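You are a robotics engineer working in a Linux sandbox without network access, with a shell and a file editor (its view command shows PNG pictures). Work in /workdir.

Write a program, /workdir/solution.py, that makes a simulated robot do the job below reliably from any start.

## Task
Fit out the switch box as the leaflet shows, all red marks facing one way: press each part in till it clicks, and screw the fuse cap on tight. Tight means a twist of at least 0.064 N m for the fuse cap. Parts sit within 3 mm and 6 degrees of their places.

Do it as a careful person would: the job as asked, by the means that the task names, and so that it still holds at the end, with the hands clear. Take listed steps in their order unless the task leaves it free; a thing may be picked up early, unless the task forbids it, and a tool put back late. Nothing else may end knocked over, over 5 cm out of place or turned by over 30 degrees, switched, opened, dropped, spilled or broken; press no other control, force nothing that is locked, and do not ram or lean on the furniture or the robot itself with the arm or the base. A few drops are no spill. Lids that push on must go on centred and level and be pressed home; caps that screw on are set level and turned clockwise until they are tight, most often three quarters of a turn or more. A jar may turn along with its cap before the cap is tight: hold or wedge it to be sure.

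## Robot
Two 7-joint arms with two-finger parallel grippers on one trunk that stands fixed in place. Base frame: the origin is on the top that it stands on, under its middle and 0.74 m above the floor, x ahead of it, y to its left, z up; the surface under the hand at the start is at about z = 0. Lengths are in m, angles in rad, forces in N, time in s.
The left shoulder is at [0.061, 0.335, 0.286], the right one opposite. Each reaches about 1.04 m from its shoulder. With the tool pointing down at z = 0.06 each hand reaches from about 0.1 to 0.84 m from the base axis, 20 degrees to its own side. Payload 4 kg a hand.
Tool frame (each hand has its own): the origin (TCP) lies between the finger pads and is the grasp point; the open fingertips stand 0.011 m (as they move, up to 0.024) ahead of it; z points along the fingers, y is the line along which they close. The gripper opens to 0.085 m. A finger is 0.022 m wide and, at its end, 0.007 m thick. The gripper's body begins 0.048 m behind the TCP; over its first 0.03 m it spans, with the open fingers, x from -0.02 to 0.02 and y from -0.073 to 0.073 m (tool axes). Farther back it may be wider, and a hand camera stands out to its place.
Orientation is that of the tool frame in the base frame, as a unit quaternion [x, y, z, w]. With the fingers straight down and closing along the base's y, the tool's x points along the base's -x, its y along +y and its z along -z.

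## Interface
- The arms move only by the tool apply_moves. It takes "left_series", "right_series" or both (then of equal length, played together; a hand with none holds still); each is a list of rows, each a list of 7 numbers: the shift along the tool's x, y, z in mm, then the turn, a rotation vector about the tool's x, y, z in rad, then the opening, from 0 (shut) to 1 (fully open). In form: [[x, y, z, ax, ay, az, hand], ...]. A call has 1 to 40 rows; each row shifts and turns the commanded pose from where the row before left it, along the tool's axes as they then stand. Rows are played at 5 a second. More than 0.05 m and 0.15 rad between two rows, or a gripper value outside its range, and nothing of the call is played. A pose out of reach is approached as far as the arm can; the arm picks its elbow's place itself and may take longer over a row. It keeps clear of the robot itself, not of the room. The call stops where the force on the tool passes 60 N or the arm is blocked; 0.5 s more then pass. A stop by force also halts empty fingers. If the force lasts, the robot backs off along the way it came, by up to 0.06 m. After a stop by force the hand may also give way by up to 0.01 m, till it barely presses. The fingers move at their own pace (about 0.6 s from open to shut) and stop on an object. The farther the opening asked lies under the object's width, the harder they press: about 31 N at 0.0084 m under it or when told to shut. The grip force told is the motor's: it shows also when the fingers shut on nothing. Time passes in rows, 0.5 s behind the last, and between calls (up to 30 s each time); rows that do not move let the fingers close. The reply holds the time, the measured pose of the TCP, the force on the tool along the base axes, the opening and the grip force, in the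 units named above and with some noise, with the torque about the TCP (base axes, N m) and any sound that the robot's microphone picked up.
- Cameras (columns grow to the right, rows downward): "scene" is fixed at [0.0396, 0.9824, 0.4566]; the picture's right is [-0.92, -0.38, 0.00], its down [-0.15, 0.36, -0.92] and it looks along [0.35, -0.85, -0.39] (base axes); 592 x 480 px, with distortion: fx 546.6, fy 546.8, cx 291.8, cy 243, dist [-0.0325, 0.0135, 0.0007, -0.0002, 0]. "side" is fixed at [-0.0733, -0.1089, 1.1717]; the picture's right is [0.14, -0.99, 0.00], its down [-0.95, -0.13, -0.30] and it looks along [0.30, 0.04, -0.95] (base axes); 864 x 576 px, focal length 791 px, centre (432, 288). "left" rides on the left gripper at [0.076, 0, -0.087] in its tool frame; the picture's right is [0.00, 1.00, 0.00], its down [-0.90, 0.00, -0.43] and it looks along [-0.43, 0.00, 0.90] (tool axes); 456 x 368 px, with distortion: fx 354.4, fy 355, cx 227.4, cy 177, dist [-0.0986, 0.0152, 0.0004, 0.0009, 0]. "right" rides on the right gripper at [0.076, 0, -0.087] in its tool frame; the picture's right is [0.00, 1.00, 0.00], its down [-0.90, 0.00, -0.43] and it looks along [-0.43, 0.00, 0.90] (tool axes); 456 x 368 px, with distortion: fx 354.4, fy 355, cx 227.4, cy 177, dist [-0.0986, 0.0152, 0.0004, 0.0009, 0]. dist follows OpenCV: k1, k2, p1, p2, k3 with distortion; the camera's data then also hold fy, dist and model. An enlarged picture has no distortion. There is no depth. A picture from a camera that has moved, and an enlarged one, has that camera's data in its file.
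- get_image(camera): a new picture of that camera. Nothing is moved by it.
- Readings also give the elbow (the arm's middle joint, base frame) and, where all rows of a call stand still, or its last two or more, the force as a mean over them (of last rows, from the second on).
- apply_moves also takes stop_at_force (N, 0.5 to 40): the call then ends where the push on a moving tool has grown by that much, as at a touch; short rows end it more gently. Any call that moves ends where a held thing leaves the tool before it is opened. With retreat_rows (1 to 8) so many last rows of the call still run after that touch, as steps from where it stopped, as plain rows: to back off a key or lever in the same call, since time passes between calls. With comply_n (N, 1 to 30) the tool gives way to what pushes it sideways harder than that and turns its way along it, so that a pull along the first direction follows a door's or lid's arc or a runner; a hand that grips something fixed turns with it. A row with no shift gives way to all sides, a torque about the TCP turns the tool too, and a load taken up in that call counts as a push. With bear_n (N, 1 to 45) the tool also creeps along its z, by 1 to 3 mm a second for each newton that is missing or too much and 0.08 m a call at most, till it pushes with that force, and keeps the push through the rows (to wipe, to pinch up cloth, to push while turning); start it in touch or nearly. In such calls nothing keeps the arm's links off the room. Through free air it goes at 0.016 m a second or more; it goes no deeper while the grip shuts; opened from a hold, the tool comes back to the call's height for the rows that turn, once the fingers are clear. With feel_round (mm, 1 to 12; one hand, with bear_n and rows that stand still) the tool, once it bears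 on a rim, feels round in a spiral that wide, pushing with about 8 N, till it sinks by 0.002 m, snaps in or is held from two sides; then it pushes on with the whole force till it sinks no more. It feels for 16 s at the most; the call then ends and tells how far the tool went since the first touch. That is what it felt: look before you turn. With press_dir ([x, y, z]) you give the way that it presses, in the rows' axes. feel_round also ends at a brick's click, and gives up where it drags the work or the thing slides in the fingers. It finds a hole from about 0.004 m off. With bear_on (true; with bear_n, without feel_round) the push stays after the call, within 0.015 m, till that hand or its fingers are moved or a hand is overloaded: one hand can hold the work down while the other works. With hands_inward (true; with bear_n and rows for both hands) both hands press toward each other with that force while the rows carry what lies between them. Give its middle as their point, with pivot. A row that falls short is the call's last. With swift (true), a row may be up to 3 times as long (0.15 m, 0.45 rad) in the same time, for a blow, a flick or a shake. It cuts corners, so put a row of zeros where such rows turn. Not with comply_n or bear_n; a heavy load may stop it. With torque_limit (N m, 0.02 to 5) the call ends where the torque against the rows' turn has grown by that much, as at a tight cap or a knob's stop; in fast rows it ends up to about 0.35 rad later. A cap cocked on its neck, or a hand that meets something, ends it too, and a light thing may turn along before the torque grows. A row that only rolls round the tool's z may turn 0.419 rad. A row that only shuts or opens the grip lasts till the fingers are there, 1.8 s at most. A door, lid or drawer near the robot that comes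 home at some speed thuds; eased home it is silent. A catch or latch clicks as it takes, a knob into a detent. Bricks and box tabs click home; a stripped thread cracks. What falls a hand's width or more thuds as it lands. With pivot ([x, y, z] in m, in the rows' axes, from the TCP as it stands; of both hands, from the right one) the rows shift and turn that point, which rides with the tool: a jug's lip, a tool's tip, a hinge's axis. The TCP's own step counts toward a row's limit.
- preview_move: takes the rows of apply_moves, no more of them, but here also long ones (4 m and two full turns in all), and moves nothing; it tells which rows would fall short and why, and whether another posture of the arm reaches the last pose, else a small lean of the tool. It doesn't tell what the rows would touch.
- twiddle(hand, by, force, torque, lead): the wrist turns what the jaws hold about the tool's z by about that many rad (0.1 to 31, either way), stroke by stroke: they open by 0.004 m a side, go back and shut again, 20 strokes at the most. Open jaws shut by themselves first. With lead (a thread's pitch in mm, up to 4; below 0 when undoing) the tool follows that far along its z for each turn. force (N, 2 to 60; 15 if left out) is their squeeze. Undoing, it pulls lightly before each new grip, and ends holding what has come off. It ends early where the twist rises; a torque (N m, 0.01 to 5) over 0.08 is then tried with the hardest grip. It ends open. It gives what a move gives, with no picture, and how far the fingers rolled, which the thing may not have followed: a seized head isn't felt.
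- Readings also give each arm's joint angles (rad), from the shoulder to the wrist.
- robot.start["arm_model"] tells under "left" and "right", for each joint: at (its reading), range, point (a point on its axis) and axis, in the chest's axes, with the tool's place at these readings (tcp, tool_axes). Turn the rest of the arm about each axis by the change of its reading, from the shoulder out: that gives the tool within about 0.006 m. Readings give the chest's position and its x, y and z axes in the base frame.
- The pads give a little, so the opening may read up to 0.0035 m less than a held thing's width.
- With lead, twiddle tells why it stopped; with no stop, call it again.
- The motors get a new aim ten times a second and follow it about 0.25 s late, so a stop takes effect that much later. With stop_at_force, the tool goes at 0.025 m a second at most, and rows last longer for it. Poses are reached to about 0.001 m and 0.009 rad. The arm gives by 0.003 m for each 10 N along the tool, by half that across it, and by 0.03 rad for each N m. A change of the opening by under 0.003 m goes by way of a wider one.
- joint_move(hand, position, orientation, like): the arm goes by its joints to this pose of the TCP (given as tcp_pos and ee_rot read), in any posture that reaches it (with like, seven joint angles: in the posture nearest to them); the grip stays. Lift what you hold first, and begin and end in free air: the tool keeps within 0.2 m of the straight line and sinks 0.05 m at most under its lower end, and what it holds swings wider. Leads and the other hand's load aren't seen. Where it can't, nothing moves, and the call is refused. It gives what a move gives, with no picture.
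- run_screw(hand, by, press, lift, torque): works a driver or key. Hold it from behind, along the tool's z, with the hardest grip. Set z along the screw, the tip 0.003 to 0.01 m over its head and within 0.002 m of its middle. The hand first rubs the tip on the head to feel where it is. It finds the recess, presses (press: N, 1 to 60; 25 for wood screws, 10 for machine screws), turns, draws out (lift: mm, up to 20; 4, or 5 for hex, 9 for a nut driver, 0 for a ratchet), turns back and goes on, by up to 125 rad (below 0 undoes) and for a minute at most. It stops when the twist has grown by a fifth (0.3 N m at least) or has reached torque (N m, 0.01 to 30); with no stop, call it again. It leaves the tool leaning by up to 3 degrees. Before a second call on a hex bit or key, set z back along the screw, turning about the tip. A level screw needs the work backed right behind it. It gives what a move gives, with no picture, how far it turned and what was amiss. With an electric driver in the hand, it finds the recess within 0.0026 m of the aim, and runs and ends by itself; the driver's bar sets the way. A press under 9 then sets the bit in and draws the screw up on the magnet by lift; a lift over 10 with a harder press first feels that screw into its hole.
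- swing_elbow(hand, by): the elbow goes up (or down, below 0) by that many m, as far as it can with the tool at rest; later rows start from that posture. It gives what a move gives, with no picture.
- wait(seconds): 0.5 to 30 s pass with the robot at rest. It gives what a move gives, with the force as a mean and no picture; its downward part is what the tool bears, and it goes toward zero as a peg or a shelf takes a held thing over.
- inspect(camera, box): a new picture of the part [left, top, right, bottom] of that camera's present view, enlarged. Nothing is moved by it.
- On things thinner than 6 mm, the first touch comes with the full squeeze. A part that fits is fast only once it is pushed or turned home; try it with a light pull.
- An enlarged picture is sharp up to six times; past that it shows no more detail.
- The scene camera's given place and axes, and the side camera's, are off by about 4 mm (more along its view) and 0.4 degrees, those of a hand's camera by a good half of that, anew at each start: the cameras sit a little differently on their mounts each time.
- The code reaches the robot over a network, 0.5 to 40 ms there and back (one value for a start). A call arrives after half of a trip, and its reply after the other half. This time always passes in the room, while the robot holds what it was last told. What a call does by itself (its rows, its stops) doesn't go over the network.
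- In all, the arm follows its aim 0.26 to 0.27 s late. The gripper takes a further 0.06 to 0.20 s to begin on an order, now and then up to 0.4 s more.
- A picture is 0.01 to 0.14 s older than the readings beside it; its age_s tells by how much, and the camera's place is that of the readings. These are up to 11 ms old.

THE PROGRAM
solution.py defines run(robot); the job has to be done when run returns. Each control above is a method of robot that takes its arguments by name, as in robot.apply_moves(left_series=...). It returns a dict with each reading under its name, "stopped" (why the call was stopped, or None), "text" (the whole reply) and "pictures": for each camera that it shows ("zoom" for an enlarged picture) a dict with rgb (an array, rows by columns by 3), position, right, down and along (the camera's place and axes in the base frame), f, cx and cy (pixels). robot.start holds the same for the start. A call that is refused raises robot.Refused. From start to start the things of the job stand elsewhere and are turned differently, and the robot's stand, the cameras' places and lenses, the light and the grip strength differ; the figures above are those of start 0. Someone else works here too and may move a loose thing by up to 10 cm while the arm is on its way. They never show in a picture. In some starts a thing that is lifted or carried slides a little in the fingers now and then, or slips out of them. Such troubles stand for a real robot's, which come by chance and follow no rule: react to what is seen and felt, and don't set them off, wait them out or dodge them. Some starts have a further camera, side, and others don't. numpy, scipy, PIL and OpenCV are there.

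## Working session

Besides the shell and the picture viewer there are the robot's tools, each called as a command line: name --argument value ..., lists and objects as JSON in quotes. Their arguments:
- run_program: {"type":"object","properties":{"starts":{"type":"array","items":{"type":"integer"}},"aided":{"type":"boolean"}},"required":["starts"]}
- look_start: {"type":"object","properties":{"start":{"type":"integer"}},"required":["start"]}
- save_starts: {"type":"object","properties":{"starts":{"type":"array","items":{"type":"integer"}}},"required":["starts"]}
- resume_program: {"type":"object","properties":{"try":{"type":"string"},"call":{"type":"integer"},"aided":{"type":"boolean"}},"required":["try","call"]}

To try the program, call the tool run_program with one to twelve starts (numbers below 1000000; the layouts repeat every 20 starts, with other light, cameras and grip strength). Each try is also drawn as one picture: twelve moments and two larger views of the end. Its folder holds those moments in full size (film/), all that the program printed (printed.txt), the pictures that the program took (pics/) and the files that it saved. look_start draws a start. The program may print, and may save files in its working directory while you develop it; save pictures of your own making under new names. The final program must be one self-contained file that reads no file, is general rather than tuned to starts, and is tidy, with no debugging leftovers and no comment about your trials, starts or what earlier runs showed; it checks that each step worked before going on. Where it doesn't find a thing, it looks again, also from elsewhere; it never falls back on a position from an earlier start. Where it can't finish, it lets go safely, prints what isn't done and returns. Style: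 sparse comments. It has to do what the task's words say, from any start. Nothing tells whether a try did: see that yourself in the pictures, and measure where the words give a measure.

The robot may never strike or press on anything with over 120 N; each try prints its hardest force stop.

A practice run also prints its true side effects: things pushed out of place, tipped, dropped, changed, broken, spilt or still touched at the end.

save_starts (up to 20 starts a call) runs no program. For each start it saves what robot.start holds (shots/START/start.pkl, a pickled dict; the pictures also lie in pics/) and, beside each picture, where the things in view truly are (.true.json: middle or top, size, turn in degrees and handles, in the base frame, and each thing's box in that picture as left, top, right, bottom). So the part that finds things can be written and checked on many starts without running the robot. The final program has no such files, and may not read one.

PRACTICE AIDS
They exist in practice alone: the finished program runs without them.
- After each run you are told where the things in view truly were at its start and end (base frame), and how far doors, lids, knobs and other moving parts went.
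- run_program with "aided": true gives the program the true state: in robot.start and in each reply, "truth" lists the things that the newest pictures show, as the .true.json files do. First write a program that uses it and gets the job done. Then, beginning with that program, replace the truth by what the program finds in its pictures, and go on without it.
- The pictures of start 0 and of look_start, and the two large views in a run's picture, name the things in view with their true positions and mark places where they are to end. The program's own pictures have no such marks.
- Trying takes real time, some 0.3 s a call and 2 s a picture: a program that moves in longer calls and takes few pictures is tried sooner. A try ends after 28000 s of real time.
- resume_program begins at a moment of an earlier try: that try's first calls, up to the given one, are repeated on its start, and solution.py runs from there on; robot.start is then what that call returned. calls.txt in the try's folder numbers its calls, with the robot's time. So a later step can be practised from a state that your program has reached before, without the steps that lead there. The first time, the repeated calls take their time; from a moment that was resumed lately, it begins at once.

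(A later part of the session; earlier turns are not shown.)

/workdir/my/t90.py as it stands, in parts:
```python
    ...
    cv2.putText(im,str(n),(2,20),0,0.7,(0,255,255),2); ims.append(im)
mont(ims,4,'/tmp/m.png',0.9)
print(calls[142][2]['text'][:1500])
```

run_program --starts '[135,136,138,120,121,122,123,124,125,126]'

```text
start 135: the program ran to its end; ended at 1204 s after 668 calls; force stops 0; side effects: none; picture: runs/039_start135/film.png
truly, at the start (base frame, m): cartridge fuse middle [0.256, -0.397, 0.02], turned -90.0 degrees; switch box middle [0.348, -0.056, 0.021], turned 4.0 degrees; pilot lamp module middle [0.438, 0.199, 0.021], turned -174.0 degrees; narrow switch module middle [0.563, 0.238, 0.012], turned -2.0 degrees; three-pin socket module middle [0.459, 0.339, 0.019], turned -56.0 degrees; fan regulator module middle [0.363, 0.412, 0.025], turned -21.0 degrees; fuse holder module middle [0.326, 0.274, 0.022], turned 89.0 degrees; narrow switch module middle [0.371, 0.08, 0.017], turned 65.0 degrees; two-pin socket module middle [0.18, 0.407, 0.015], turned -162.0 degrees; wide switch module middle [0.247, 0.27, 0.021], turned -78.0 degrees; trim frame middle [0.366, -0.292, 0.016], turned -90.0 degrees; trim frame middle [0.451, -0.292, 0.016], turned -90.0 degrees; regulator knob middle [0.305, -0.439, 0.013], turned -65.0 degrees; fuse cap middle [0.551, -0.295, 0.01], turned -92.0 degrees; three-pin adaptor middle [0.174, -0.229, 0.024], turned -57.0 degrees; plug-in night lamp middle [0.176, 0.018, 0.031], turned -68.0 degrees
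truly, at the end (base frame, m): cartridge fuse middle [0.287, -0.109, 0.052], turned -27.0 degrees; switch box middle [0.347, -0.056, 0.021], turned 3.0 degrees; pilot lamp module middle [0.283, -0.026, 0.041], turned -177.0 degrees; narrow switch module middle [0.313, -0.108, 0.041], turned 3.0 degrees; three-pin socket module middle [0.345, -0.022, 0.039], turned 3.0 degrees; fan regulator module middle [0.395, -0.019, 0.045], turned 3.0 degrees; fuse holder module middle [0.288, -0.11, 0.042], turned 3.0 degrees; narrow switch module middle [0.308, -0.024, 0.041], turned 3.0 degrees; two-pin socket module middle [0.35, -0.106, 0.039], turned -177.0 degrees; wide switch module middle [0.4, -0.103, 0.041], turned 3.0 degrees; trim frame middle [0.345, -0.022, 0.047], turned -177.0 degrees; trim frame middle [0.35, -0.106, 0.047], turned -177.0 degrees; regulator knob middle [0.395, -0.019, 0.063], turned 3.0 degrees; fuse cap middle [0.287, -0.11, 0.064], turned -131.0 degrees; three-pin adaptor middle [0.345, -0.022, 0.062], turned 3.0 degrees; plug-in night lamp middle [0.35, -0.106, 0.069], turned 3.0 degrees
Trying again: the wide switch slipped out of the fingers.
Trying again: no clear way.
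Trying again: the knob did not come up in the grip.
The switch box is fitted out.
 668 1204.2 end cpu 103 rss 462 /workdir/runs/039_start135

start 136: the program ran to its end; ended at 866 s after 494 calls; force stops 0; side effects: none; picture: runs/039_start136/film.png
truly, at the start (base frame, m): cartridge fuse middle [0.276, -0.335, 0.02], turned -90.0 degrees; switch box middle [0.366, 0.037, 0.021], turned 150.0 degrees; pilot lamp module middle [0.441, 0.247, 0.021], turned 51.0 degrees; narrow switch module middle [0.141, 0.302, 0.017], turned -98.0 degrees; three-pin socket module middle [0.493, 0.336, 0.019], turned -65.0 degrees; fan regulator module middle [0.358, 0.463, 0.025], turned 178.0 degrees; fuse holder module middle [0.499, 0.433, 0.022], turned 75.0 degrees; narrow switch module middle [0.345, 0.399, 0.021], turned 175.0 degrees; two-pin socket module middle [0.335, 0.56, 0.015], turned 37.0 degrees; wide switch module middle [0.318, 0.309, 0.021], turned 89.0 degrees; trim frame middle [0.386, -0.23, 0.016], turned -90.0 degrees; trim frame middle [0.471, -0.23, 0.016], turned -90.0 degrees; regulator knob middle [0.594, -0.47, 0.009], turned 117.0 degrees; fuse cap middle [0.314, -0.258, 0.014], turned 1.0 degrees; three-pin adaptor middle [0.476, -0.371, 0.028], turned -131.0 degrees; plug-in night lamp middle [0.476, -0.505, 0.031], turned -155.0 degrees
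truly, at the end (base frame, m): cartridge fuse middle [0.446, 0.05, 0.052], turned 151.0 degrees; switch box middle [0.366, 0.037, 0.021], turned 150.0 degrees; pilot lamp module middle [0.404, -0.023, 0.041], turned -30.0 degrees; narrow switch module middle [0.424, 0.062, 0.041], turned 151.0 degrees; three-pin socket module middle [0.349, 0.008, 0.039], turned 150.0 degrees; fan regulator module middle [0.306, 0.033, 0.045], turned 150.0 degrees; fuse holder module middle [0.446, 0.05, 0.042], turned -30.0 degrees; narrow switch module middle [0.382, -0.011, 0.041], turned 151.0 degrees; two-pin socket module middle [0.391, 0.081, 0.039], turned -30.0 degrees; wide switch module middle [0.348, 0.106, 0.041], turned 150.0 degrees; trim frame middle [0.349, 0.008, 0.047], turned -30.0 degrees; trim frame middle [0.391, 0.081, 0.047], turned -30.0 degrees; regulator knob middle [0.306, 0.033, 0.063], turned 150.0 degrees; fuse cap middle [0.446, 0.05, 0.064], turned 43.0 degrees; three-pin adaptor middle [0.349, 0.008, 0.062], turned 150.0 degrees; plug-in night lamp middle [0.391, 0.081, 0.069], turned 150.0 degrees
Trying again: the fingers did not get round the three-pin socket.
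The switch box is fitted out.
 494  866.3 end cpu 49 rss 379 /workdir/runs/039_start136

start 138: the program ran to its end; ended at 1056 s after 556 calls; force stops 0; side effects: none; picture: runs/039_start138/film.png
truly, at the start (base frame, m): switch box middle [0.237, -0.251, 0.021], turned 5.0 degrees; pilot lamp module middle [0.217, -0.119, 0.017], turned -75.0 degrees; narrow switch module middle [0.209, 0.28, 0.012], turned -104.0 degrees; three-pin socket module middle [0.378, 0.083, 0.019], turned -51.0 degrees; fan regulator module middle [0.36, 0.185, 0.025], turned 99.0 degrees; fuse holder module middle [0.11, -0.096, 0.018], turned -15.0 degrees; narrow switch module middle [0.312, 0.275, 0.017], turned 25.0 degrees; two-pin socket module middle [0.134, 0.006, 0.015], turned 85.0 degrees; wide switch module middle [0.086, 0.166, 0.017], turned 87.0 degrees; trim frame middle [0.336, -0.48, 0.016], turned -90.0 degrees; trim frame middle [0.421, -0.48, 0.016], turned -90.0 degrees; regulator knob middle [0.276, -0.571, 0.013], turned 167.0 degrees; fuse cap middle [0.199, -0.629, 0.014], turned -34.0 degrees; three-pin adaptor middle [0.262, -0.504, 0.03], turned 157.0 degrees; plug-in night lamp middle [0.333, -0.751, 0.031], turned -172.0 degrees; switch box leaflet middle [0.576, -0.215, 0.133], turned -90.0 degrees
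truly, at the end (base frame, m): switch box middle [0.237, -0.251, 0.021], turned 5.0 degrees; pilot lamp module middle [0.172, -0.223, 0.041], turned 6.0 degrees; narrow switch module middle [0.204, -0.304, 0.041], turned 5.0 degrees; three-pin socket module middle [0.234, -0.217, 0.039], turned 5.0 degrees; fan regulator module middle [0.284, -0.212, 0.045], turned 5.0 degrees; fuse holder module middle [0.18, -0.306, 0.042], turned 5.0 degrees; narrow switch module middle [0.197, -0.221, 0.041], turned 4.0 degrees; two-pin socket module middle [0.242, -0.301, 0.039], turned -175.0 degrees; wide switch module middle [0.292, -0.296, 0.041], turned 5.0 degrees; trim frame middle [0.234, -0.217, 0.047], turned -174.0 degrees; trim frame middle [0.242, -0.301, 0.047], turned 5.0 degrees; regulator knob middle [0.284, -0.212, 0.063], turned 5.0 degrees; fuse cap middle [0.18, -0.306, 0.064], turned 24.0 degrees; three-pin adaptor middle [0.234, -0.217, 0.062], turned 5.0 degrees; plug-in night lamp middle [0.242, -0.301, 0.069], turned -175.0 degrees; blue parts tray middle [0.321, 0.09, 0.008], turned -90.0 degrees
The switch box is fitted out.
 556 1056.3 end cpu 86 rss 539 /workdir/runs/039_start138

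start 120: the program ran to its end; ended at 890 s after 489 calls; force stops 0; side effects: none; picture: runs/039_start120/film.png
truly, at the start (base frame, m): switch box middle [0.361, -0.03, 0.021], turned -92.0 degrees; pilot lamp module middle [0.623, 0.242, 0.017], turned 92.0 degrees; narrow switch module middle [0.43, 0.408, 0.021], turned 12.0 degrees; three-pin socket module middle [0.4, 0.334, 0.019], turned 92.0 degrees; fan regulator module middle [0.306, 0.366, 0.025], turned -153.0 degrees; fuse holder module middle [0.491, 0.362, 0.022], turned -151.0 degrees; narrow switch module middle [0.257, 0.23, 0.021], turned -179.0 degrees; two-pin socket module middle [0.307, 0.522, 0.015], turned -49.0 degrees; wide switch module middle [0.196, -0.036, 0.017], turned -30.0 degrees; trim frame middle [0.38, -0.271, 0.016], turned -89.0 degrees; trim frame middle [0.465, -0.27, 0.016], turned -89.0 degrees; regulator knob middle [0.425, -0.543, 0.009], turned 38.0 degrees; fuse cap middle [0.298, -0.438, 0.014], turned -72.0 degrees; three-pin adaptor middle [0.153, 0.09, 0.024], turned -30.0 degrees; plug-in night lamp middle [0.224, -0.288, 0.026], turned -93.0 degrees; switch box leaflet middle [0.626, -0.015, 0.133], turned -90.0 degrees
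truly, at the end (base frame, m): switch box middle [0.361, -0.03, 0.021], turned -92.0 degrees; pilot lamp module middle [0.397, 0.031, 0.041], turned -92.0 degrees; narrow switch module middle [0.396, 0.006, 0.042], turned -92.0 degrees; three-pin socket module middle [0.395, -0.031, 0.039], turned -92.0 degrees; fan regulator module middle [0.393, -0.081, 0.045], turned -93.0 degrees; fuse holder module middle [0.313, 0.034, 0.042], turned 88.0 degrees; narrow switch module middle [0.312, 0.009, 0.042], turned -92.0 degrees; two-pin socket module middle [0.311, -0.029, 0.039], turned -92.0 degrees; wide switch module middle [0.309, -0.079, 0.041], turned -92.0 degrees; trim frame middle [0.395, -0.031, 0.047], turned -93.0 degrees; trim frame middle [0.311, -0.029, 0.047], turned -92.0 degrees; regulator knob middle [0.393, -0.081, 0.063], turned -91.0 degrees; fuse cap middle [0.313, 0.034, 0.064], turned 76.0 degrees; three-pin adaptor middle [0.395, -0.031, 0.062], turned -92.0 degrees; plug-in night lamp middle [0.311, -0.029, 0.069], turned 88.0 degrees; blue parts tray middle [0.363, 0.285, 0.008], turned -91.0 degrees
The switch box is fitted out.
 489  890.2 end cpu 65 rss 375 /workdir/runs/039_start120

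start 121: the program ran to its end; ended at 894 s after 527 calls; force stops 0; side effects: none; picture: runs/039_start121/film.png
truly, at the start (base frame, m): cartridge fuse middle [0.276, -0.285, 0.02], turned -90.0 degrees; switch box middle [0.41, 0.077, 0.021], turned -88.0 degrees; pilot lamp module middle [0.159, 0.128, 0.017], turned 142.0 degrees; narrow switch module middle [0.363, 0.309, 0.021], turned -44.0 degrees; three-pin socket module middle [0.492, 0.41, 0.019], turned 94.0 degrees; fan regulator module middle [0.387, 0.463, 0.025], turned -136.0 degrees; fuse holder module middle [0.453, 0.486, 0.022], turned -151.0 degrees; narrow switch module middle [0.227, 0.398, 0.021], turned -173.0 degrees; two-pin socket module middle [0.251, 0.286, 0.019], turned -1.0 degrees; wide switch module middle [0.268, 0.108, 0.017], turned -138.0 degrees; trim frame middle [0.386, -0.18, 0.016], turned -90.0 degrees; trim frame middle [0.471, -0.18, 0.016], turned -90.0 degrees; regulator knob middle [0.374, -0.424, 0.009], turned -173.0 degrees; fuse cap middle [0.624, -0.372, 0.01], turned 44.0 degrees; three-pin adaptor middle [0.146, -0.009, 0.024], turned 14.0 degrees; plug-in night lamp middle [0.266, -0.171, 0.029], turned -180.0 degrees
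truly, at the end (base frame, m): cartridge fuse middle [0.358, 0.137, 0.052], turned -59.0 degrees; switch box middle [0.41, 0.077, 0.021], turned -88.0 degrees; pilot lamp module middle [0.442, 0.14, 0.041], turned 92.0 degrees; narrow switch module middle [0.359, 0.112, 0.041], turned -89.0 degrees; three-pin socket module middle [0.444, 0.078, 0.039], turned -88.0 degrees; fan regulator module middle [0.446, 0.028, 0.045], turned -88.0 degrees; fuse holder module middle [0.357, 0.137, 0.042], turned 92.0 degrees; narrow switch module middle [0.443, 0.116, 0.041], turned -89.0 degrees; two-pin socket module middle [0.36, 0.075, 0.039], turned 92.0 degrees; wide switch module middle [0.362, 0.025, 0.041], turned -88.0 degrees; trim frame middle [0.444, 0.078, 0.047], turned -88.0 degrees; trim frame middle [0.36, 0.075, 0.047], turned -88.0 degrees; regulator knob middle [0.446, 0.028, 0.063], turned -87.0 degrees; fuse cap middle [0.357, 0.137, 0.064], turned 92.0 degrees; three-pin adaptor middle [0.444, 0.078, 0.063], turned -88.0 degrees; plug-in night lamp middle [0.36, 0.075, 0.069], turned 92.0 degrees
Trying again: the frame slipped out of the fingers.
Trying again: the knob did not come up in the grip.
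The switch box is fitted out.
 527  893.9 end cpu 83 rss 574 /workdir/runs/039_start121

start 122: the program ran to its end; ended at 946 s after 538 calls; force stops 0; side effects: none; picture: runs/039_start122/film.png
truly, at the start (base frame, m): switch box middle [0.303, 0.016, 0.021], turned -177.0 degrees; pilot lamp module middle [0.365, 0.483, 0.017], turned 113.0 degrees; narrow switch module middle [0.226, 0.38, 0.021], turned -110.0 degrees; three-pin socket module middle [0.4, 0.402, 0.019], turned 8.0 degrees; fan regulator module middle [0.419, 0.212, 0.025], turned 37.0 degrees; fuse holder module middle [0.276, 0.167, 0.022], turned 137.0 degrees; narrow switch module middle [0.04, 0.239, 0.017], turned -35.0 degrees; two-pin socket module middle [0.017, 0.118, 0.015], turned 113.0 degrees; wide switch module middle [0.405, 0.303, 0.021], turned 81.0 degrees; trim frame middle [0.336, -0.28, 0.016], turned -90.0 degrees; trim frame middle [0.421, -0.28, 0.016], turned -90.0 degrees; regulator knob middle [0.518, -0.427, 0.009], turned 84.0 degrees; fuse cap middle [0.286, -0.447, 0.014], turned 175.0 degrees; three-pin adaptor middle [0.153, -0.018, 0.024], turned -179.0 degrees; plug-in night lamp middle [0.248, -0.543, 0.031], turned -38.0 degrees; switch box leaflet middle [0.579, -0.004, 0.133], turned -90.0 degrees
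truly, at the end (base frame, m): switch box middle [0.303, 0.016, 0.021], turned -177.0 degrees; pilot lamp module middle [0.367, -0.015, 0.041], turned 3.0 degrees; narrow switch module middle [0.342, -0.016, 0.041], turned -177.0 degrees; three-pin socket module middle [0.305, -0.018, 0.039], turned -177.0 degrees; fan regulator module middle [0.255, -0.021, 0.045], turned -177.0 degrees; fuse holder module middle [0.363, 0.068, 0.042], turned -177.0 degrees; narrow switch module middle [0.338, 0.068, 0.041], turned -177.0 degrees; two-pin socket module middle [0.301, 0.066, 0.039], turned 3.0 degrees; wide switch module middle [0.251, 0.063, 0.041], turned -177.0 degrees; trim frame middle [0.305, -0.018, 0.047], turned 3.0 degrees; trim frame middle [0.301, 0.066, 0.047], turned -177.0 degrees; regulator knob middle [0.255, -0.021, 0.063], turned -177.0 degrees; fuse cap middle [0.363, 0.068, 0.064], turned -56.0 degrees; three-pin adaptor middle [0.305, -0.018, 0.062], turned -177.0 degrees; plug-in night lamp middle [0.301, 0.066, 0.07], turned 3.0 degrees; blue parts tray middle [0.321, -0.32, 0.012], turned -90.0 degrees
Trying again: the fuse holder did not come up in the grip.
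The switch box is fitted out.
 538  946.2 end cpu 66 rss 597 /workdir/runs/039_start122

start 123: the program ran to its end; ended at 883 s after 499 calls; force stops 0; side effects: none; picture: runs/039_start123/film.png
truly, at the start (base frame, m): switch box middle [0.406, 0.041, 0.021], turned -91.0 degrees; pilot lamp module middle [0.18, 0.069, 0.017], turned -50.0 degrees; narrow switch module middle [0.267, 0.026, 0.017], turned -56.0 degrees; three-pin socket module middle [0.472, 0.37, 0.019], turned 42.0 degrees; fan regulator module middle [0.237, 0.552, 0.021], turned -156.0 degrees; fuse holder module middle [0.449, 0.193, 0.022], turned 111.0 degrees; narrow switch module middle [0.423, 0.294, 0.021], turned -42.0 degrees; two-pin socket module middle [0.24, 0.399, 0.019], turned 75.0 degrees; wide switch module middle [0.352, 0.38, 0.021], turned 117.0 degrees; trim frame middle [0.386, -0.23, 0.016], turned -90.0 degrees; trim frame middle [0.471, -0.23, 0.016], turned -90.0 degrees; regulator knob middle [0.597, -0.407, 0.009], turned 50.0 degrees; three-pin adaptor middle [0.301, -0.135, 0.029], turned 17.0 degrees; plug-in night lamp middle [0.231, -0.186, 0.035], turned 14.0 degrees; blue parts tray middle [0.371, -0.27, 0.012], turned -90.0 degrees; switch box leaflet middle [0.626, 0.035, 0.133], turned -90.0 degrees
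truly, at the end (base frame, m): switch box middle [0.406, 0.041, 0.021], turned -91.0 degrees; pilot lamp module middle [0.441, 0.102, 0.041], turned -92.0 degrees; narrow switch module middle [0.357, 0.079, 0.042], turned -93.0 degrees; three-pin socket module middle [0.44, 0.04, 0.039], turned -92.0 degrees; fan regulator module middle [0.438, -0.01, 0.045], turned -92.0 degrees; fuse holder module middle [0.358, 0.104, 0.042], turned 89.0 degrees; narrow switch module middle [0.441, 0.077, 0.041], turned -92.0 degrees; two-pin socket module middle [0.356, 0.042, 0.039], turned 88.0 degrees; wide switch module middle [0.354, -0.008, 0.041], turned -92.0 degrees; trim frame middle [0.44, 0.04, 0.047], turned -92.0 degrees; trim frame middle [0.356, 0.042, 0.047], turned -92.0 degrees; regulator knob middle [0.438, -0.01, 0.063], turned -91.0 degrees; fuse cap middle [0.358, 0.104, 0.064], turned 86.0 degrees; three-pin adaptor middle [0.44, 0.04, 0.062], turned -92.0 degrees; plug-in night lamp middle [0.356, 0.041, 0.069], turned 88.0 degrees; blue parts tray middle [0.371, -0.27, 0.012], turned -90.0 degrees
Trying again: the frame slipped out of the fingers.
The switch box is fitted out.
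 499  882.7 end cpu 61 rss 576 /workdir/runs/039_start123

start 124: the program ran to its end; ended at 863 s after 503 calls; force stops 0; side effects: none; picture: runs/039_start124/film.png
truly, at the start (base frame, m): cartridge fuse middle [0.258, -0.355, 0.02], turned -85.0 degrees; switch box middle [0.269, 0.028, 0.021], turned 76.0 degrees; pilot lamp module middle [0.32, 0.357, 0.021], turned -32.0 degrees; narrow switch module middle [0.354, 0.235, 0.021], turned 116.0 degrees; three-pin socket module middle [0.413, 0.326, 0.019], turned 157.0 degrees; fan regulator module middle [0.371, 0.43, 0.025], turned -125.0 degrees; fuse holder module middle [0.24, 0.323, 0.022], turned 38.0 degrees; narrow switch module middle [0.674, 0.299, 0.017], turned 68.0 degrees; two-pin socket module middle [0.464, 0.44, 0.019], turned 124.0 degrees; wide switch module middle [0.471, 0.092, 0.017], turned -142.0 degrees; trim frame middle [0.358, -0.241, 0.016], turned -85.0 degrees; trim frame middle [0.443, -0.233, 0.016], turned -85.0 degrees; regulator knob middle [0.419, -0.36, 0.013], turned 71.0 degrees; fuse cap middle [0.205, -0.156, 0.014], turned 88.0 degrees; three-pin adaptor middle [0.297, -0.404, 0.028], turned 74.0 degrees; plug-in night lamp middle [0.216, -0.396, 0.035], turned 99.0 degrees
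truly, at the end (base frame, m): switch box middle [0.269, 0.028, 0.021], turned 76.0 degrees; pilot lamp module middle [0.221, -0.024, 0.041], turned -105.0 degrees; narrow switch module middle [0.227, 0.0, 0.041], turned 76.0 degrees; three-pin socket module middle [0.236, 0.037, 0.039], turned 76.0 degrees; fan regulator module middle [0.248, 0.085, 0.045], turned 76.0 degrees; fuse holder module middle [0.302, -0.044, 0.042], turned 76.0 degrees; narrow switch module middle [0.308, -0.02, 0.042], turned 76.0 degrees; two-pin socket module middle [0.317, 0.016, 0.039], turned 75.0 degrees; wide switch module middle [0.33, 0.065, 0.041], turned 76.0 degrees; trim frame middle [0.236, 0.037, 0.047], turned -104.0 degrees; trim frame middle [0.317, 0.016, 0.047], turned -104.0 degrees; regulator knob middle [0.248, 0.085, 0.063], turned 75.0 degrees; fuse cap middle [0.302, -0.044, 0.064], turned 38.0 degrees; three-pin adaptor middle [0.236, 0.036, 0.063], turned 76.0 degrees; plug-in night lamp middle [0.317, 0.016, 0.069], turned 75.0 degrees; blue parts tray middle [0.347, -0.282, 0.012], turned -85.0 degrees
Trying again: the fuse cap did not come up in the grip.
The switch box is fitted out.
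 503  863.4 end cpu 53 rss 523 /workdir/runs/039_start124

start 125: the program ran to its end; ended at 960 s after 525 calls; force stops 0; side effects: none; picture: runs/039_start125/film.png
truly, at the start (base frame, m): cartridge fuse middle [0.265, -0.334, 0.02], turned -86.0 degrees; switch box middle [0.416, 0.058, 0.021], turned -87.0 degrees; pilot lamp module middle [0.31, 0.32, 0.021], turned 159.0 degrees; narrow switch module middle [0.363, 0.386, 0.021], turned -178.0 degrees; three-pin socket module middle [0.24, 0.309, 0.019], turned 173.0 degrees; fan regulator module middle [0.42, 0.474, 0.025], turned 82.0 degrees; fuse holder module middle [0.239, 0.368, 0.022], turned 75.0 degrees; narrow switch module middle [0.367, 0.267, 0.021], turned 68.0 degrees; two-pin socket module middle [0.256, -0.019, 0.015], turned -62.0 degrees; wide switch module middle [0.448, 0.295, 0.021], turned 11.0 degrees; trim frame middle [0.368, -0.223, 0.016], turned -86.0 degrees; trim frame middle [0.452, -0.217, 0.016], turned -86.0 degrees; regulator knob middle [0.358, -0.506, 0.009], turned -1.0 degrees; fuse cap middle [0.314, -0.335, 0.014], turned 55.0 degrees; three-pin adaptor middle [0.173, -0.382, 0.021], turned -70.0 degrees; plug-in night lamp middle [0.259, -0.083, 0.02], turned -112.0 degrees
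truly, at the end (base frame, m): cartridge fuse middle [0.362, 0.118, 0.052], turned -80.0 degrees; switch box middle [0.416, 0.059, 0.021], turned -87.0 degrees; pilot lamp module middle [0.446, 0.123, 0.041], turned 94.0 degrees; narrow switch module middle [0.364, 0.093, 0.041], turned -87.0 degrees; three-pin socket module middle [0.45, 0.061, 0.039], turned -87.0 degrees; fan regulator module middle [0.453, 0.011, 0.045], turned -87.0 degrees; fuse holder module middle [0.362, 0.118, 0.042], turned 93.0 degrees; narrow switch module middle [0.448, 0.098, 0.042], turned -87.0 degrees; two-pin socket module middle [0.366, 0.055, 0.039], turned -87.0 degrees; wide switch module middle [0.369, 0.006, 0.041], turned -87.0 degrees; trim frame middle [0.45, 0.061, 0.047], turned -87.0 degrees; trim frame middle [0.366, 0.055, 0.047], turned -87.0 degrees; regulator knob middle [0.453, 0.011, 0.063], turned -86.0 degrees; fuse cap middle [0.362, 0.118, 0.064], turned 98.0 degrees; three-pin adaptor middle [0.45, 0.061, 0.062], turned -87.0 degrees; plug-in night lamp middle [0.366, 0.055, 0.069], turned 93.0 degrees
The switch box is fitted out.
 525  960.3 end cpu 87 rss 579 /workdir/runs/039_start125

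start 126: the program ran to its end; ended at 827 s after 474 calls; force stops 0; side effects: none; picture: runs/039_start126/film.png
truly, at the start (base frame, m): cartridge fuse middle [0.276, -0.435, 0.02], turned -90.0 degrees; switch box middle [0.298, -0.067, 0.021], turned -42.0 degrees; pilot lamp module middle [0.297, 0.144, 0.021], turned 18.0 degrees; narrow switch module middle [0.488, 0.333, 0.021], turned -117.0 degrees; three-pin socket module middle [0.386, 0.223, 0.019], turned 7.0 degrees; fan regulator module middle [0.25, 0.217, 0.025], turned 47.0 degrees; fuse holder module middle [0.295, 0.32, 0.022], turned -170.0 degrees; narrow switch module middle [0.398, 0.121, 0.021], turned 40.0 degrees; two-pin socket module middle [0.059, 0.2, 0.015], turned -2.0 degrees; wide switch module middle [0.141, 0.13, 0.017], turned 93.0 degrees; trim frame middle [0.386, -0.33, 0.016], turned -90.0 degrees; trim frame middle [0.471, -0.33, 0.016], turned -90.0 degrees; regulator knob middle [0.605, -0.334, 0.009], turned -147.0 degrees; fuse cap middle [0.228, -0.358, 0.014], turned -102.0 degrees; three-pin adaptor middle [0.168, -0.45, 0.024], turned -65.0 degrees; plug-in night lamp middle [0.467, -0.511, 0.035], turned -146.0 degrees
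truly, at the end (base frame, m): switch box middle [0.298, -0.067, 0.021], turned -42.0 degrees; pilot lamp module middle [0.274, 0.0, 0.041], turned -42.0 degrees; narrow switch module middle [0.237, -0.079, 0.042], turned -42.0 degrees; three-pin socket module middle [0.321, -0.041, 0.039], turned -42.0 degrees; fan regulator module middle [0.358, -0.075, 0.045], turned -41.0 degrees; fuse holder module middle [0.218, -0.063, 0.042], turned -42.0 degrees; narrow switch module middle [0.293, -0.017, 0.042], turned -42.0 degrees; two-pin socket module middle [0.265, -0.104, 0.039], turned -41.0 degrees; wide switch module middle [0.302, -0.137, 0.041], turned -41.0 degrees; trim frame middle [0.321, -0.041, 0.047], turned -41.0 degrees; trim frame middle [0.265, -0.104, 0.047], turned -41.0 degrees; regulator knob middle [0.358, -0.075, 0.063], turned -42.0 degrees; fuse cap middle [0.218, -0.063, 0.065], turned -54.0 degrees; three-pin adaptor middle [0.321, -0.041, 0.062], turned -42.0 degrees; plug-in night lamp middle [0.265, -0.104, 0.069], turned -41.0 degrees; blue parts tray middle [0.371, 0.24, 0.008], turned -90.0 degrees
The switch box is fitted out.
 474  826.9 end cpu 48 rss 393 /workdir/runs/039_start126
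```

```bash
cd /workdir; diff -rq src my/src_v11; ls runs | tail -12; for s in 135 136 138 120 121 122 123 124 125 126; do echo "== $s"; grep -E "TROUBLE|CRASH|REFUSED|tight |table" runs/039_start$s/log.txt | cut -c1-170; done
```

```text
037_start119
038_start15
039_start120
039_start121
039_start122
039_start123
039_start124
039_start125
039_start126
039_start135
039_start136
039_start138
== 135
  48  119.7 table [ -52. -648.  744.  628.] | leaflet [533.3 -15.3   0. ] yaw -90.0 tilt 0.0 | box [348.1 -63.1  -0. ] yaw 3.2 tilt 0.0 | tray [370.7 290.4  -0.1] yaw 89.
 334  596.5 TROUBLE the wide switch slipped out of the fingers
 361  634.5 REFUSED joint_move it found no way there; nothing moved
 361  634.5 TROUBLE joint_move refused: it found no way there; nothing moved
 363  638.0 REFUSED joint_move it found no way there; nothing moved
 363  638.0 TROUBLE joint_move refused: it found no way there; nothing moved
 365  640.1 REFUSED joint_move it found no way there; nothing moved
 365  640.1 TROUBLE joint_move refused: it found no way there; nothing moved
 367  642.1 REFUSED joint_move it found no way there; nothing moved
 367  642.1 TROUBLE joint_move refused: it found no way there; nothing moved
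 369  643.6 REFUSED joint_move it found no way there; nothing moved
 369  643.6 TROUBLE joint_move refused: it found no way there; nothing moved
 371  645.2 REFUSED joint_move it found no way there; nothing moved
 371  645.2 TROUBLE joint_move refused: it found no way there; nothing moved
 373  648.4 REFUSED joint_move it found no way there; nothing moved
 373  648.4 TROUBLE joint_move refused: it found no way there; nothing moved
 373  648.4 TROUBLE no clear way
 538  954.8 TROUBLE the knob did not come up in the grip
 618 1125.7 tight 12.408999999999999
== 136
  44  108.7 table [ -52. -600.  744.  676.] | leaflet [536.4  35.8   0. ] yaw -89.6 tilt 0.0 | box [370.8  44.    0.1] yaw 150.3 tilt 0.0 | tray [372.2 340.5  -0.1] yaw 9
 155  285.7 TROUBLE the fingers did not get round the three-pin socket
 446  785.0 tight 12.408999999999999
== 138
  48  114.8 table [-104. -848.  692.  428.] | leaflet [ 481.7 -216.5    0. ] yaw -89.7 tilt 0.0 | box [ 237.1 -258.2   -0.2] yaw 5.2 tilt 0.0 | tray [319.4  90.4  -0.2] y
 505  967.4 tight 12.408999999999999
== 120
  45  118.7 table [ -52. -648.  744.  628.] | leaflet [532.5 -16.    0. ] yaw -89.9 tilt 0.0 | box [353.  -29.7  -0.3] yaw -92.5 tilt 0.0 | tray [363.9 284.7  -0.1] yaw 8
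 437  797.5 tight 12.408999999999999
== 121
  44  116.5 table [ -56. -548.  744.  728.] | leaflet [538.5  81.6   0. ] yaw -90.6 tilt 0.0 | box [402.1  76.6  -0.1] yaw -88.4 tilt 0.0 | tray [361.7 374.7  -0.1] yaw 9
 292  492.9 TROUBLE the frame slipped out of the fingers
 386  636.2 TROUBLE the knob did not come up in the grip
 476  821.0 tight 12.408999999999999
== 122
  44  109.9 table [-104. -648.  692.  628.] | leaflet [486.7  -4.   -0. ] yaw -89.7 tilt 0.0 | box [303.1  23.9  -0.4] yaw -177.2 tilt 0.0 | tray [323.  289.7  -0. ] yaw 
 220  415.6 TROUBLE the fuse holder did not come up in the grip
 490  875.9 tight 12.408999999999999
== 123
  44  123.4 table [ -52. -596.  744.  676.] | leaflet [531.1  35.9   0. ] yaw -90.6 tilt 0.0 | box [397.6  40.7  -0.1] yaw -92.0 tilt 0.0 | tray [357.8 326.2  -0.1] yaw 8
 313  530.1 TROUBLE the frame slipped out of the fingers
 446  799.2 tight 12.426
== 124
  44  115.7 table [ -56. -600.  744.  676.] | leaflet [532.7  35.   -0. ] yaw -89.9 tilt 0.0 | box [276.4  26.4  -0.2] yaw 75.5 tilt 0.0 | tray [370.5 340.9  -0.1] yaw 90
 395  648.2 TROUBLE the fuse cap did not come up in the grip
 454  782.9 tight 12.408999999999999
== 125
  44  109.1 table [ -56. -596.  744.  676.] | leaflet [532.5  34.2   0. ] yaw -90.1 tilt 0.0 | box [406.8  58.5  -0.1] yaw -87.1 tilt 0.0 | tray [338.7 385.6  -0.1] yaw 9
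 425  762.1 tight 12.408999999999999
 508  923.6 REFUSED joint_move it found no way there; nothing moved
 508  923.6 TROUBLE joint_move refused: it found no way there; nothing moved
== 126
  44  124.8 table [ -56. -700.  744.  580.] | leaflet [524.4 -63.5   0. ] yaw -89.3 tilt 0.0 | box [292.2 -72.5  -0.1] yaw -42.1 tilt 0.0 | tray [370.4 240.   -0.2] yaw 9
 425  751.5 tight 12.408999999999999
```

```bash
cd /workdir; python3 - <<'E'
import cv2,glob,numpy as np
rows=[]
for s in (135,136,138,120,121,122,123,124,125,126):
    F=sorted(glob.glob(f'runs/039_start{s}/film/*'))
    a=[cv2.imread(F[0]),cv2.imread(F[-1])]
    a=[cv2.resize(x,(400,int(400*x.shape[0]/x.shape[1]))) for x in a]
    im=np.hstack(a); cv2.putText(im,str(s),(5,20),0,0.7,(0,255,255),2); rows.append(cv2.resize(im,(800,300)))
cv2.imwrite('/tmp/m.png',np.vstack([np.hstack(rows[i:i+2]) for i in range(0,10,2)]))
E
```

```text
(no output)
```

View /tmp/m.png

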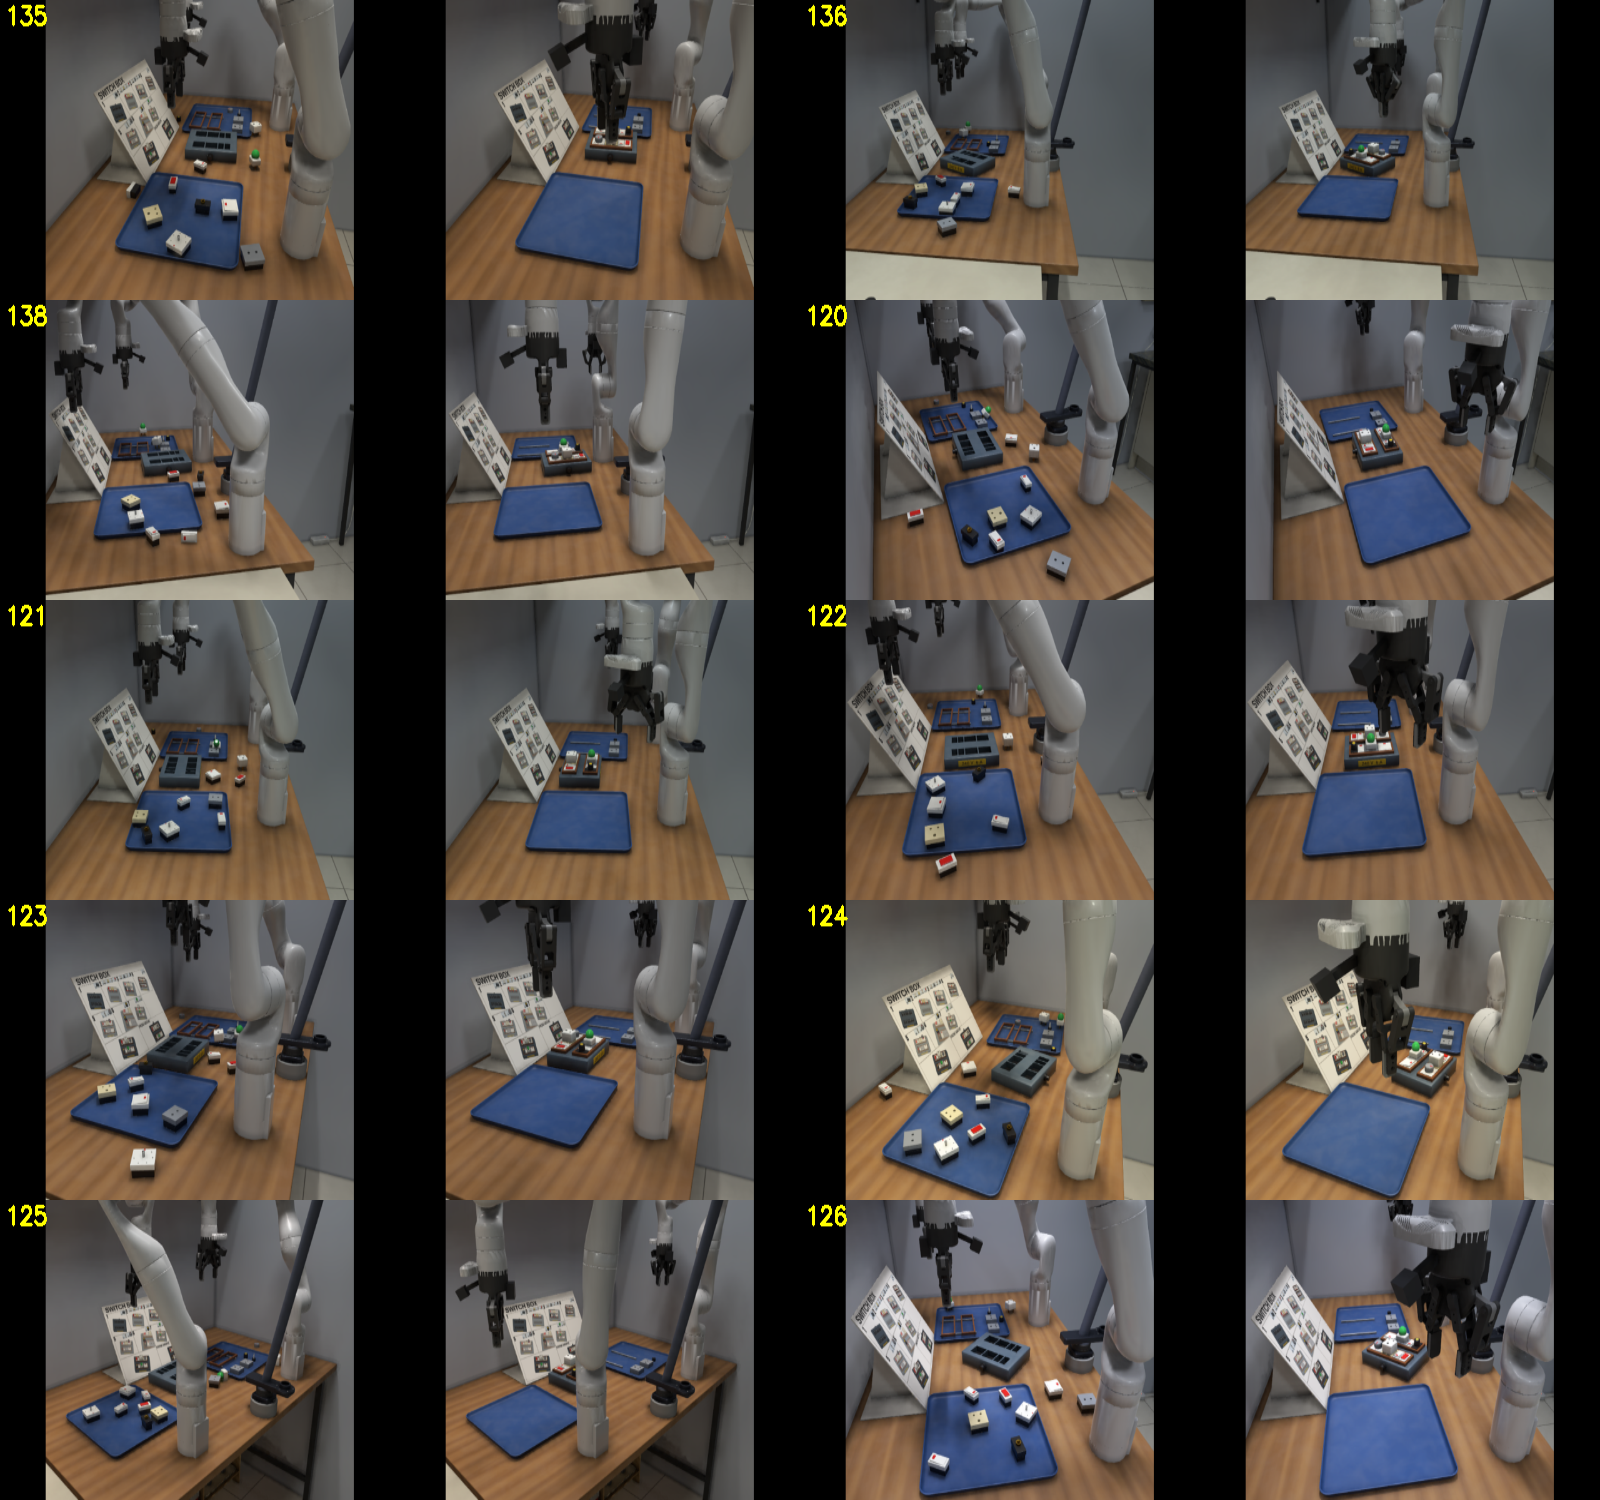

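```bash
cd /workdir; awk '$1>=255 && $1<=400' runs/039_start135/log.txt | grep -vE "^ *[0-9]+ +[0-9.]+ +(apply|box|over|in )" | cut -c1-150 | head -70; echo; awk '$1>=146 && $1<=166' runs/039_start136/log.txt | cut -c1-190
```

```text
 255  471.4 == narrow switch
 258  476.5 visit left [380.4  79.5  18.9] 0.25
 259  476.5 see narrow switch mid [385.   85.6  17. ] yaw -135.0 tilt 0.0 fit 0.91 v1 SURE
 259  476.5 examined narrow switch -> [-0.7 -1.1 -3.4] [ -0.1 -19.8   0.1]
 260  476.5 plan direct left cost 0.1 lean 0 goal [ 313.1 -107.9   24.3]
 262  480.6 see narrow switch mid [385.2  85.3  17. ] yaw -135.0 tilt 0.0 fit 0.93 v1 SURE
 262  480.6 examined narrow switch -> [ 0.1  0.4 -0. ] [ 0.  0. -0.]
 269  489.8 pick True gap 44.6
 283  514.6 seated True [-0.5 -0.4 -0.9] [ 0.2 -0.2  0.2] fit 0.92
 283  514.6 done narrow switch (-37.5, -42, 24) clicks 6
 283  514.6 == two-pin socket
 283  514.6 plan direct None
 283  514.6 plan STAGE left cost 2.1 lean 30 goal [380. 240.   4.]
 287  522.7 see two-pin socket mid [179.5 407.7  15. ] yaw 18.1 tilt 0.0 fit 0.95 v1 SURE
 287  522.7 examined two-pin socket -> [-0.2 -0.2 -0. ] [-0. -0.  0.]
 294  531.5 pick True gap 44.9
 294  531.5 PUT two-pin socket [380. 240.   4.] yaw 0.0 tilt 0.0
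 300  543.6 == two-pin socket
 300  543.6 plan direct left cost 0.1 lean 0 goal [ 350.9 -105.5   24.3]
 303  547.3 see two-pin socket mid [380.8 240.   19. ] yaw -0.3 tilt 0.0 fit 0.82 v1 SURE
 303  547.3 examined two-pin socket -> [-0.1  0.5 -0.3] [-0.1 -0.  -0.4]
 310  555.8 pick True gap 44.7
 322  570.9 seated True [-0.2 -0.3 -0.9] [ 0.  -0.2 -0. ] fit 0.94
 322  570.9 done two-pin socket (0, -42, 24) clicks 7
 322  570.9 == wide switch
 322  570.9 plan direct right cost 0.5 lean 0 goal [ 400.8 -102.5   24.4]
 326  582.6 see wide switch mid [246.3 270.   21. ] yaw -78.3 tilt 0.0 fit 0.94 v1 SURE
 326  582.6 examined wide switch -> [-0.1 -0.2 -0. ] [0.  0.  0.4]
 333  591.7 pick True gap 44.9
 334  596.5    joint r  [403.3  11.4 172.9] F [0.1, 0.1, 0.7] gap 0.03 stopped (right hand): the held thing left the tool; the commanded pose is now t
 334  596.5 TROUBLE the wide switch slipped out of the fingers
 334  596.5 DOUBT [402.3  11.9 147.3]
 334  596.5 == wide switch
 337  601.0 visit right [348.1 -56.   62.9] 0.32
 339  601.0 see None 
 341  601.0 see wide switch mid [367.7  97.1  17.2] yaw 74.2 tilt 173.0 fit 0.92 v1 
 342  607.1 visit right [367.7  97.1  17.2] 0.25
 343  607.1 see wide switch mid [367.8  98.6  17.6] yaw 74.7 tilt 172.6 fit 0.88 v1 
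 343  607.1 see wide switch mid [368.4  97.2  15.2] yaw 73.2 tilt 173.5 fit 0.89 v2 SURE
 343  607.1 examined wide switch -> [1.5 0.4 2.1] [ 0.3 -4.4  0.5]
 344  607.1 plan direct None
 344  607.1 plan STAGE None
 344  607.1 plan STAGE right cost 5.5 lean 135 goal [328.  228.   26.5]
 347  617.6 see wide switch mid [375.   95.3  19.1] yaw -106.7 tilt 173.4 fit 0.90 v1 
 347  617.6 see wide switch mid [368.5  97.2  14.6] yaw -106.4 tilt 173.8 fit 0.91 v3 SURE
 347  617.6 examined wide switch -> [-0.3  0.1  0.6] [  2.3   0.1 179.8]
 348  617.6 pick False gap 85.3
 349  620.0 == wide switch
 349  620.0 plan direct None
 349  620.0 plan STAGE None
 349  620.0 plan STAGE right cost 5.4 lean 135 goal [328.  228.   26.5]
 352  622.8 see wide switch mid [375.2  95.1  19.1] yaw -106.6 tilt 173.4 fit 0.90 v1 
 352  622.8 see wide switch mid [368.4  97.   14.4] yaw -106.1 tilt 173.5 fit 0.91 v3 SURE
 352  622.8 examined wide switch -> [0.3 0.1 0.2] [ 0.2 -0.2 -0.3]
 359  633.2 pick True gap 45.6
 359  633.2 PUT wide switch [328.  228.   26.5] yaw -45.0 tilt 90.0
 361  634.5 REFUSED joint_move it found no way there; nothing moved
 361  634.5 TROUBLE joint_move refused: it found no way there; nothing moved
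 363  638.0 REFUSED joint_move it found no way there; nothing moved
 363  638.0 TROUBLE joint_move refused: it found no way there; nothing moved
 365  640.1 REFUSED joint_move it found no way there; nothing moved
 365  640.1 TROUBLE joint_move refused: it found no way there; nothing moved
 367  642.1 REFUSED joint_move it found no way there; nothing moved
 367  642.1 TROUBLE joint_move refused: it found no way there; nothing moved
 369  643.6 REFUSED joint_move it found no way there; nothing moved
 369  643.6 TROUBLE joint_move refused: it found no way there; nothing moved
 371  645.2 REFUSED joint_move it found no way there; nothing moved
 371  645.2 TROUBLE joint_move refused: it found no way there; nothing moved
 373  648.4 REFUSED joint_move it found no way there; nothing moved
 373  648.4 TROUBLE joint_move refused: it found no way there; nothing moved

 147  272.3 seated True [ 0.2 -0.1 -0.6] [0.  0.1 0.5] fit 0.87
 147  272.3 done narrow switch (-37.5, 42, 24) clicks 2
 147  272.3 == three-pin socket
 147  272.3 plan direct left cost 0.1 lean 0 goal [350.1   7.8  24.2]
 150  279.2 see three-pin socket mid [492.9 335.7  19. ] yaw -64.6 tilt 0.0 fit 0.95 v1 SURE
 150  279.2 examined three-pin socket -> [ 0.1 -1.2  0. ] [-0.  -0.   0.9]
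 154  284.7    apply l {'stop_at_force': 5} [493.7 336.1  50.2] F [0.4, -0.4, -0.2] gap 0.0648 stopped in row 9 (left hand): the force on the tool changed by as much as was asked; the comman
 155  285.7 TROUBLE the fingers did not get round the three-pin socket
 156  286.6 == three-pin socket
 156  286.6 plan direct left cost 0.2 lean 0 goal [350.1   7.8  24.2]
 159  297.4 see fuse cap mid [522.  339.8  15.8] yaw -126.0 tilt 96.1 fit 0.23 v1 
 159  297.4 see fuse cap mid [522.1 339.8  13.8] yaw -128.5 tilt 96.8 fit 0.20 v2 
 159  297.4 DOUBT [492.9 335.7  19. ]
 159  297.4 examined three-pin socket -> GONE
 161  297.4 see three-pin socket mid [443.1 298.5  19. ] yaw -64.2 tilt 0.0 fit 0.96 v1 SURE
 161  297.4 pick False gap 85.0
 161  297.4 == three-pin socket
 161  297.4 plan direct left cost 0.1 lean 0 goal [350.1   7.8  24.2]
 163  310.8 see three-pin socket mid [442.  298.8  19. ] yaw -64.3 tilt 0.0 fit 0.96 v1 SURE
 163  310.8 examined three-pin socket -> [-0.8 -0.8  0. ] [ 0.  -0.  -0.1]
```

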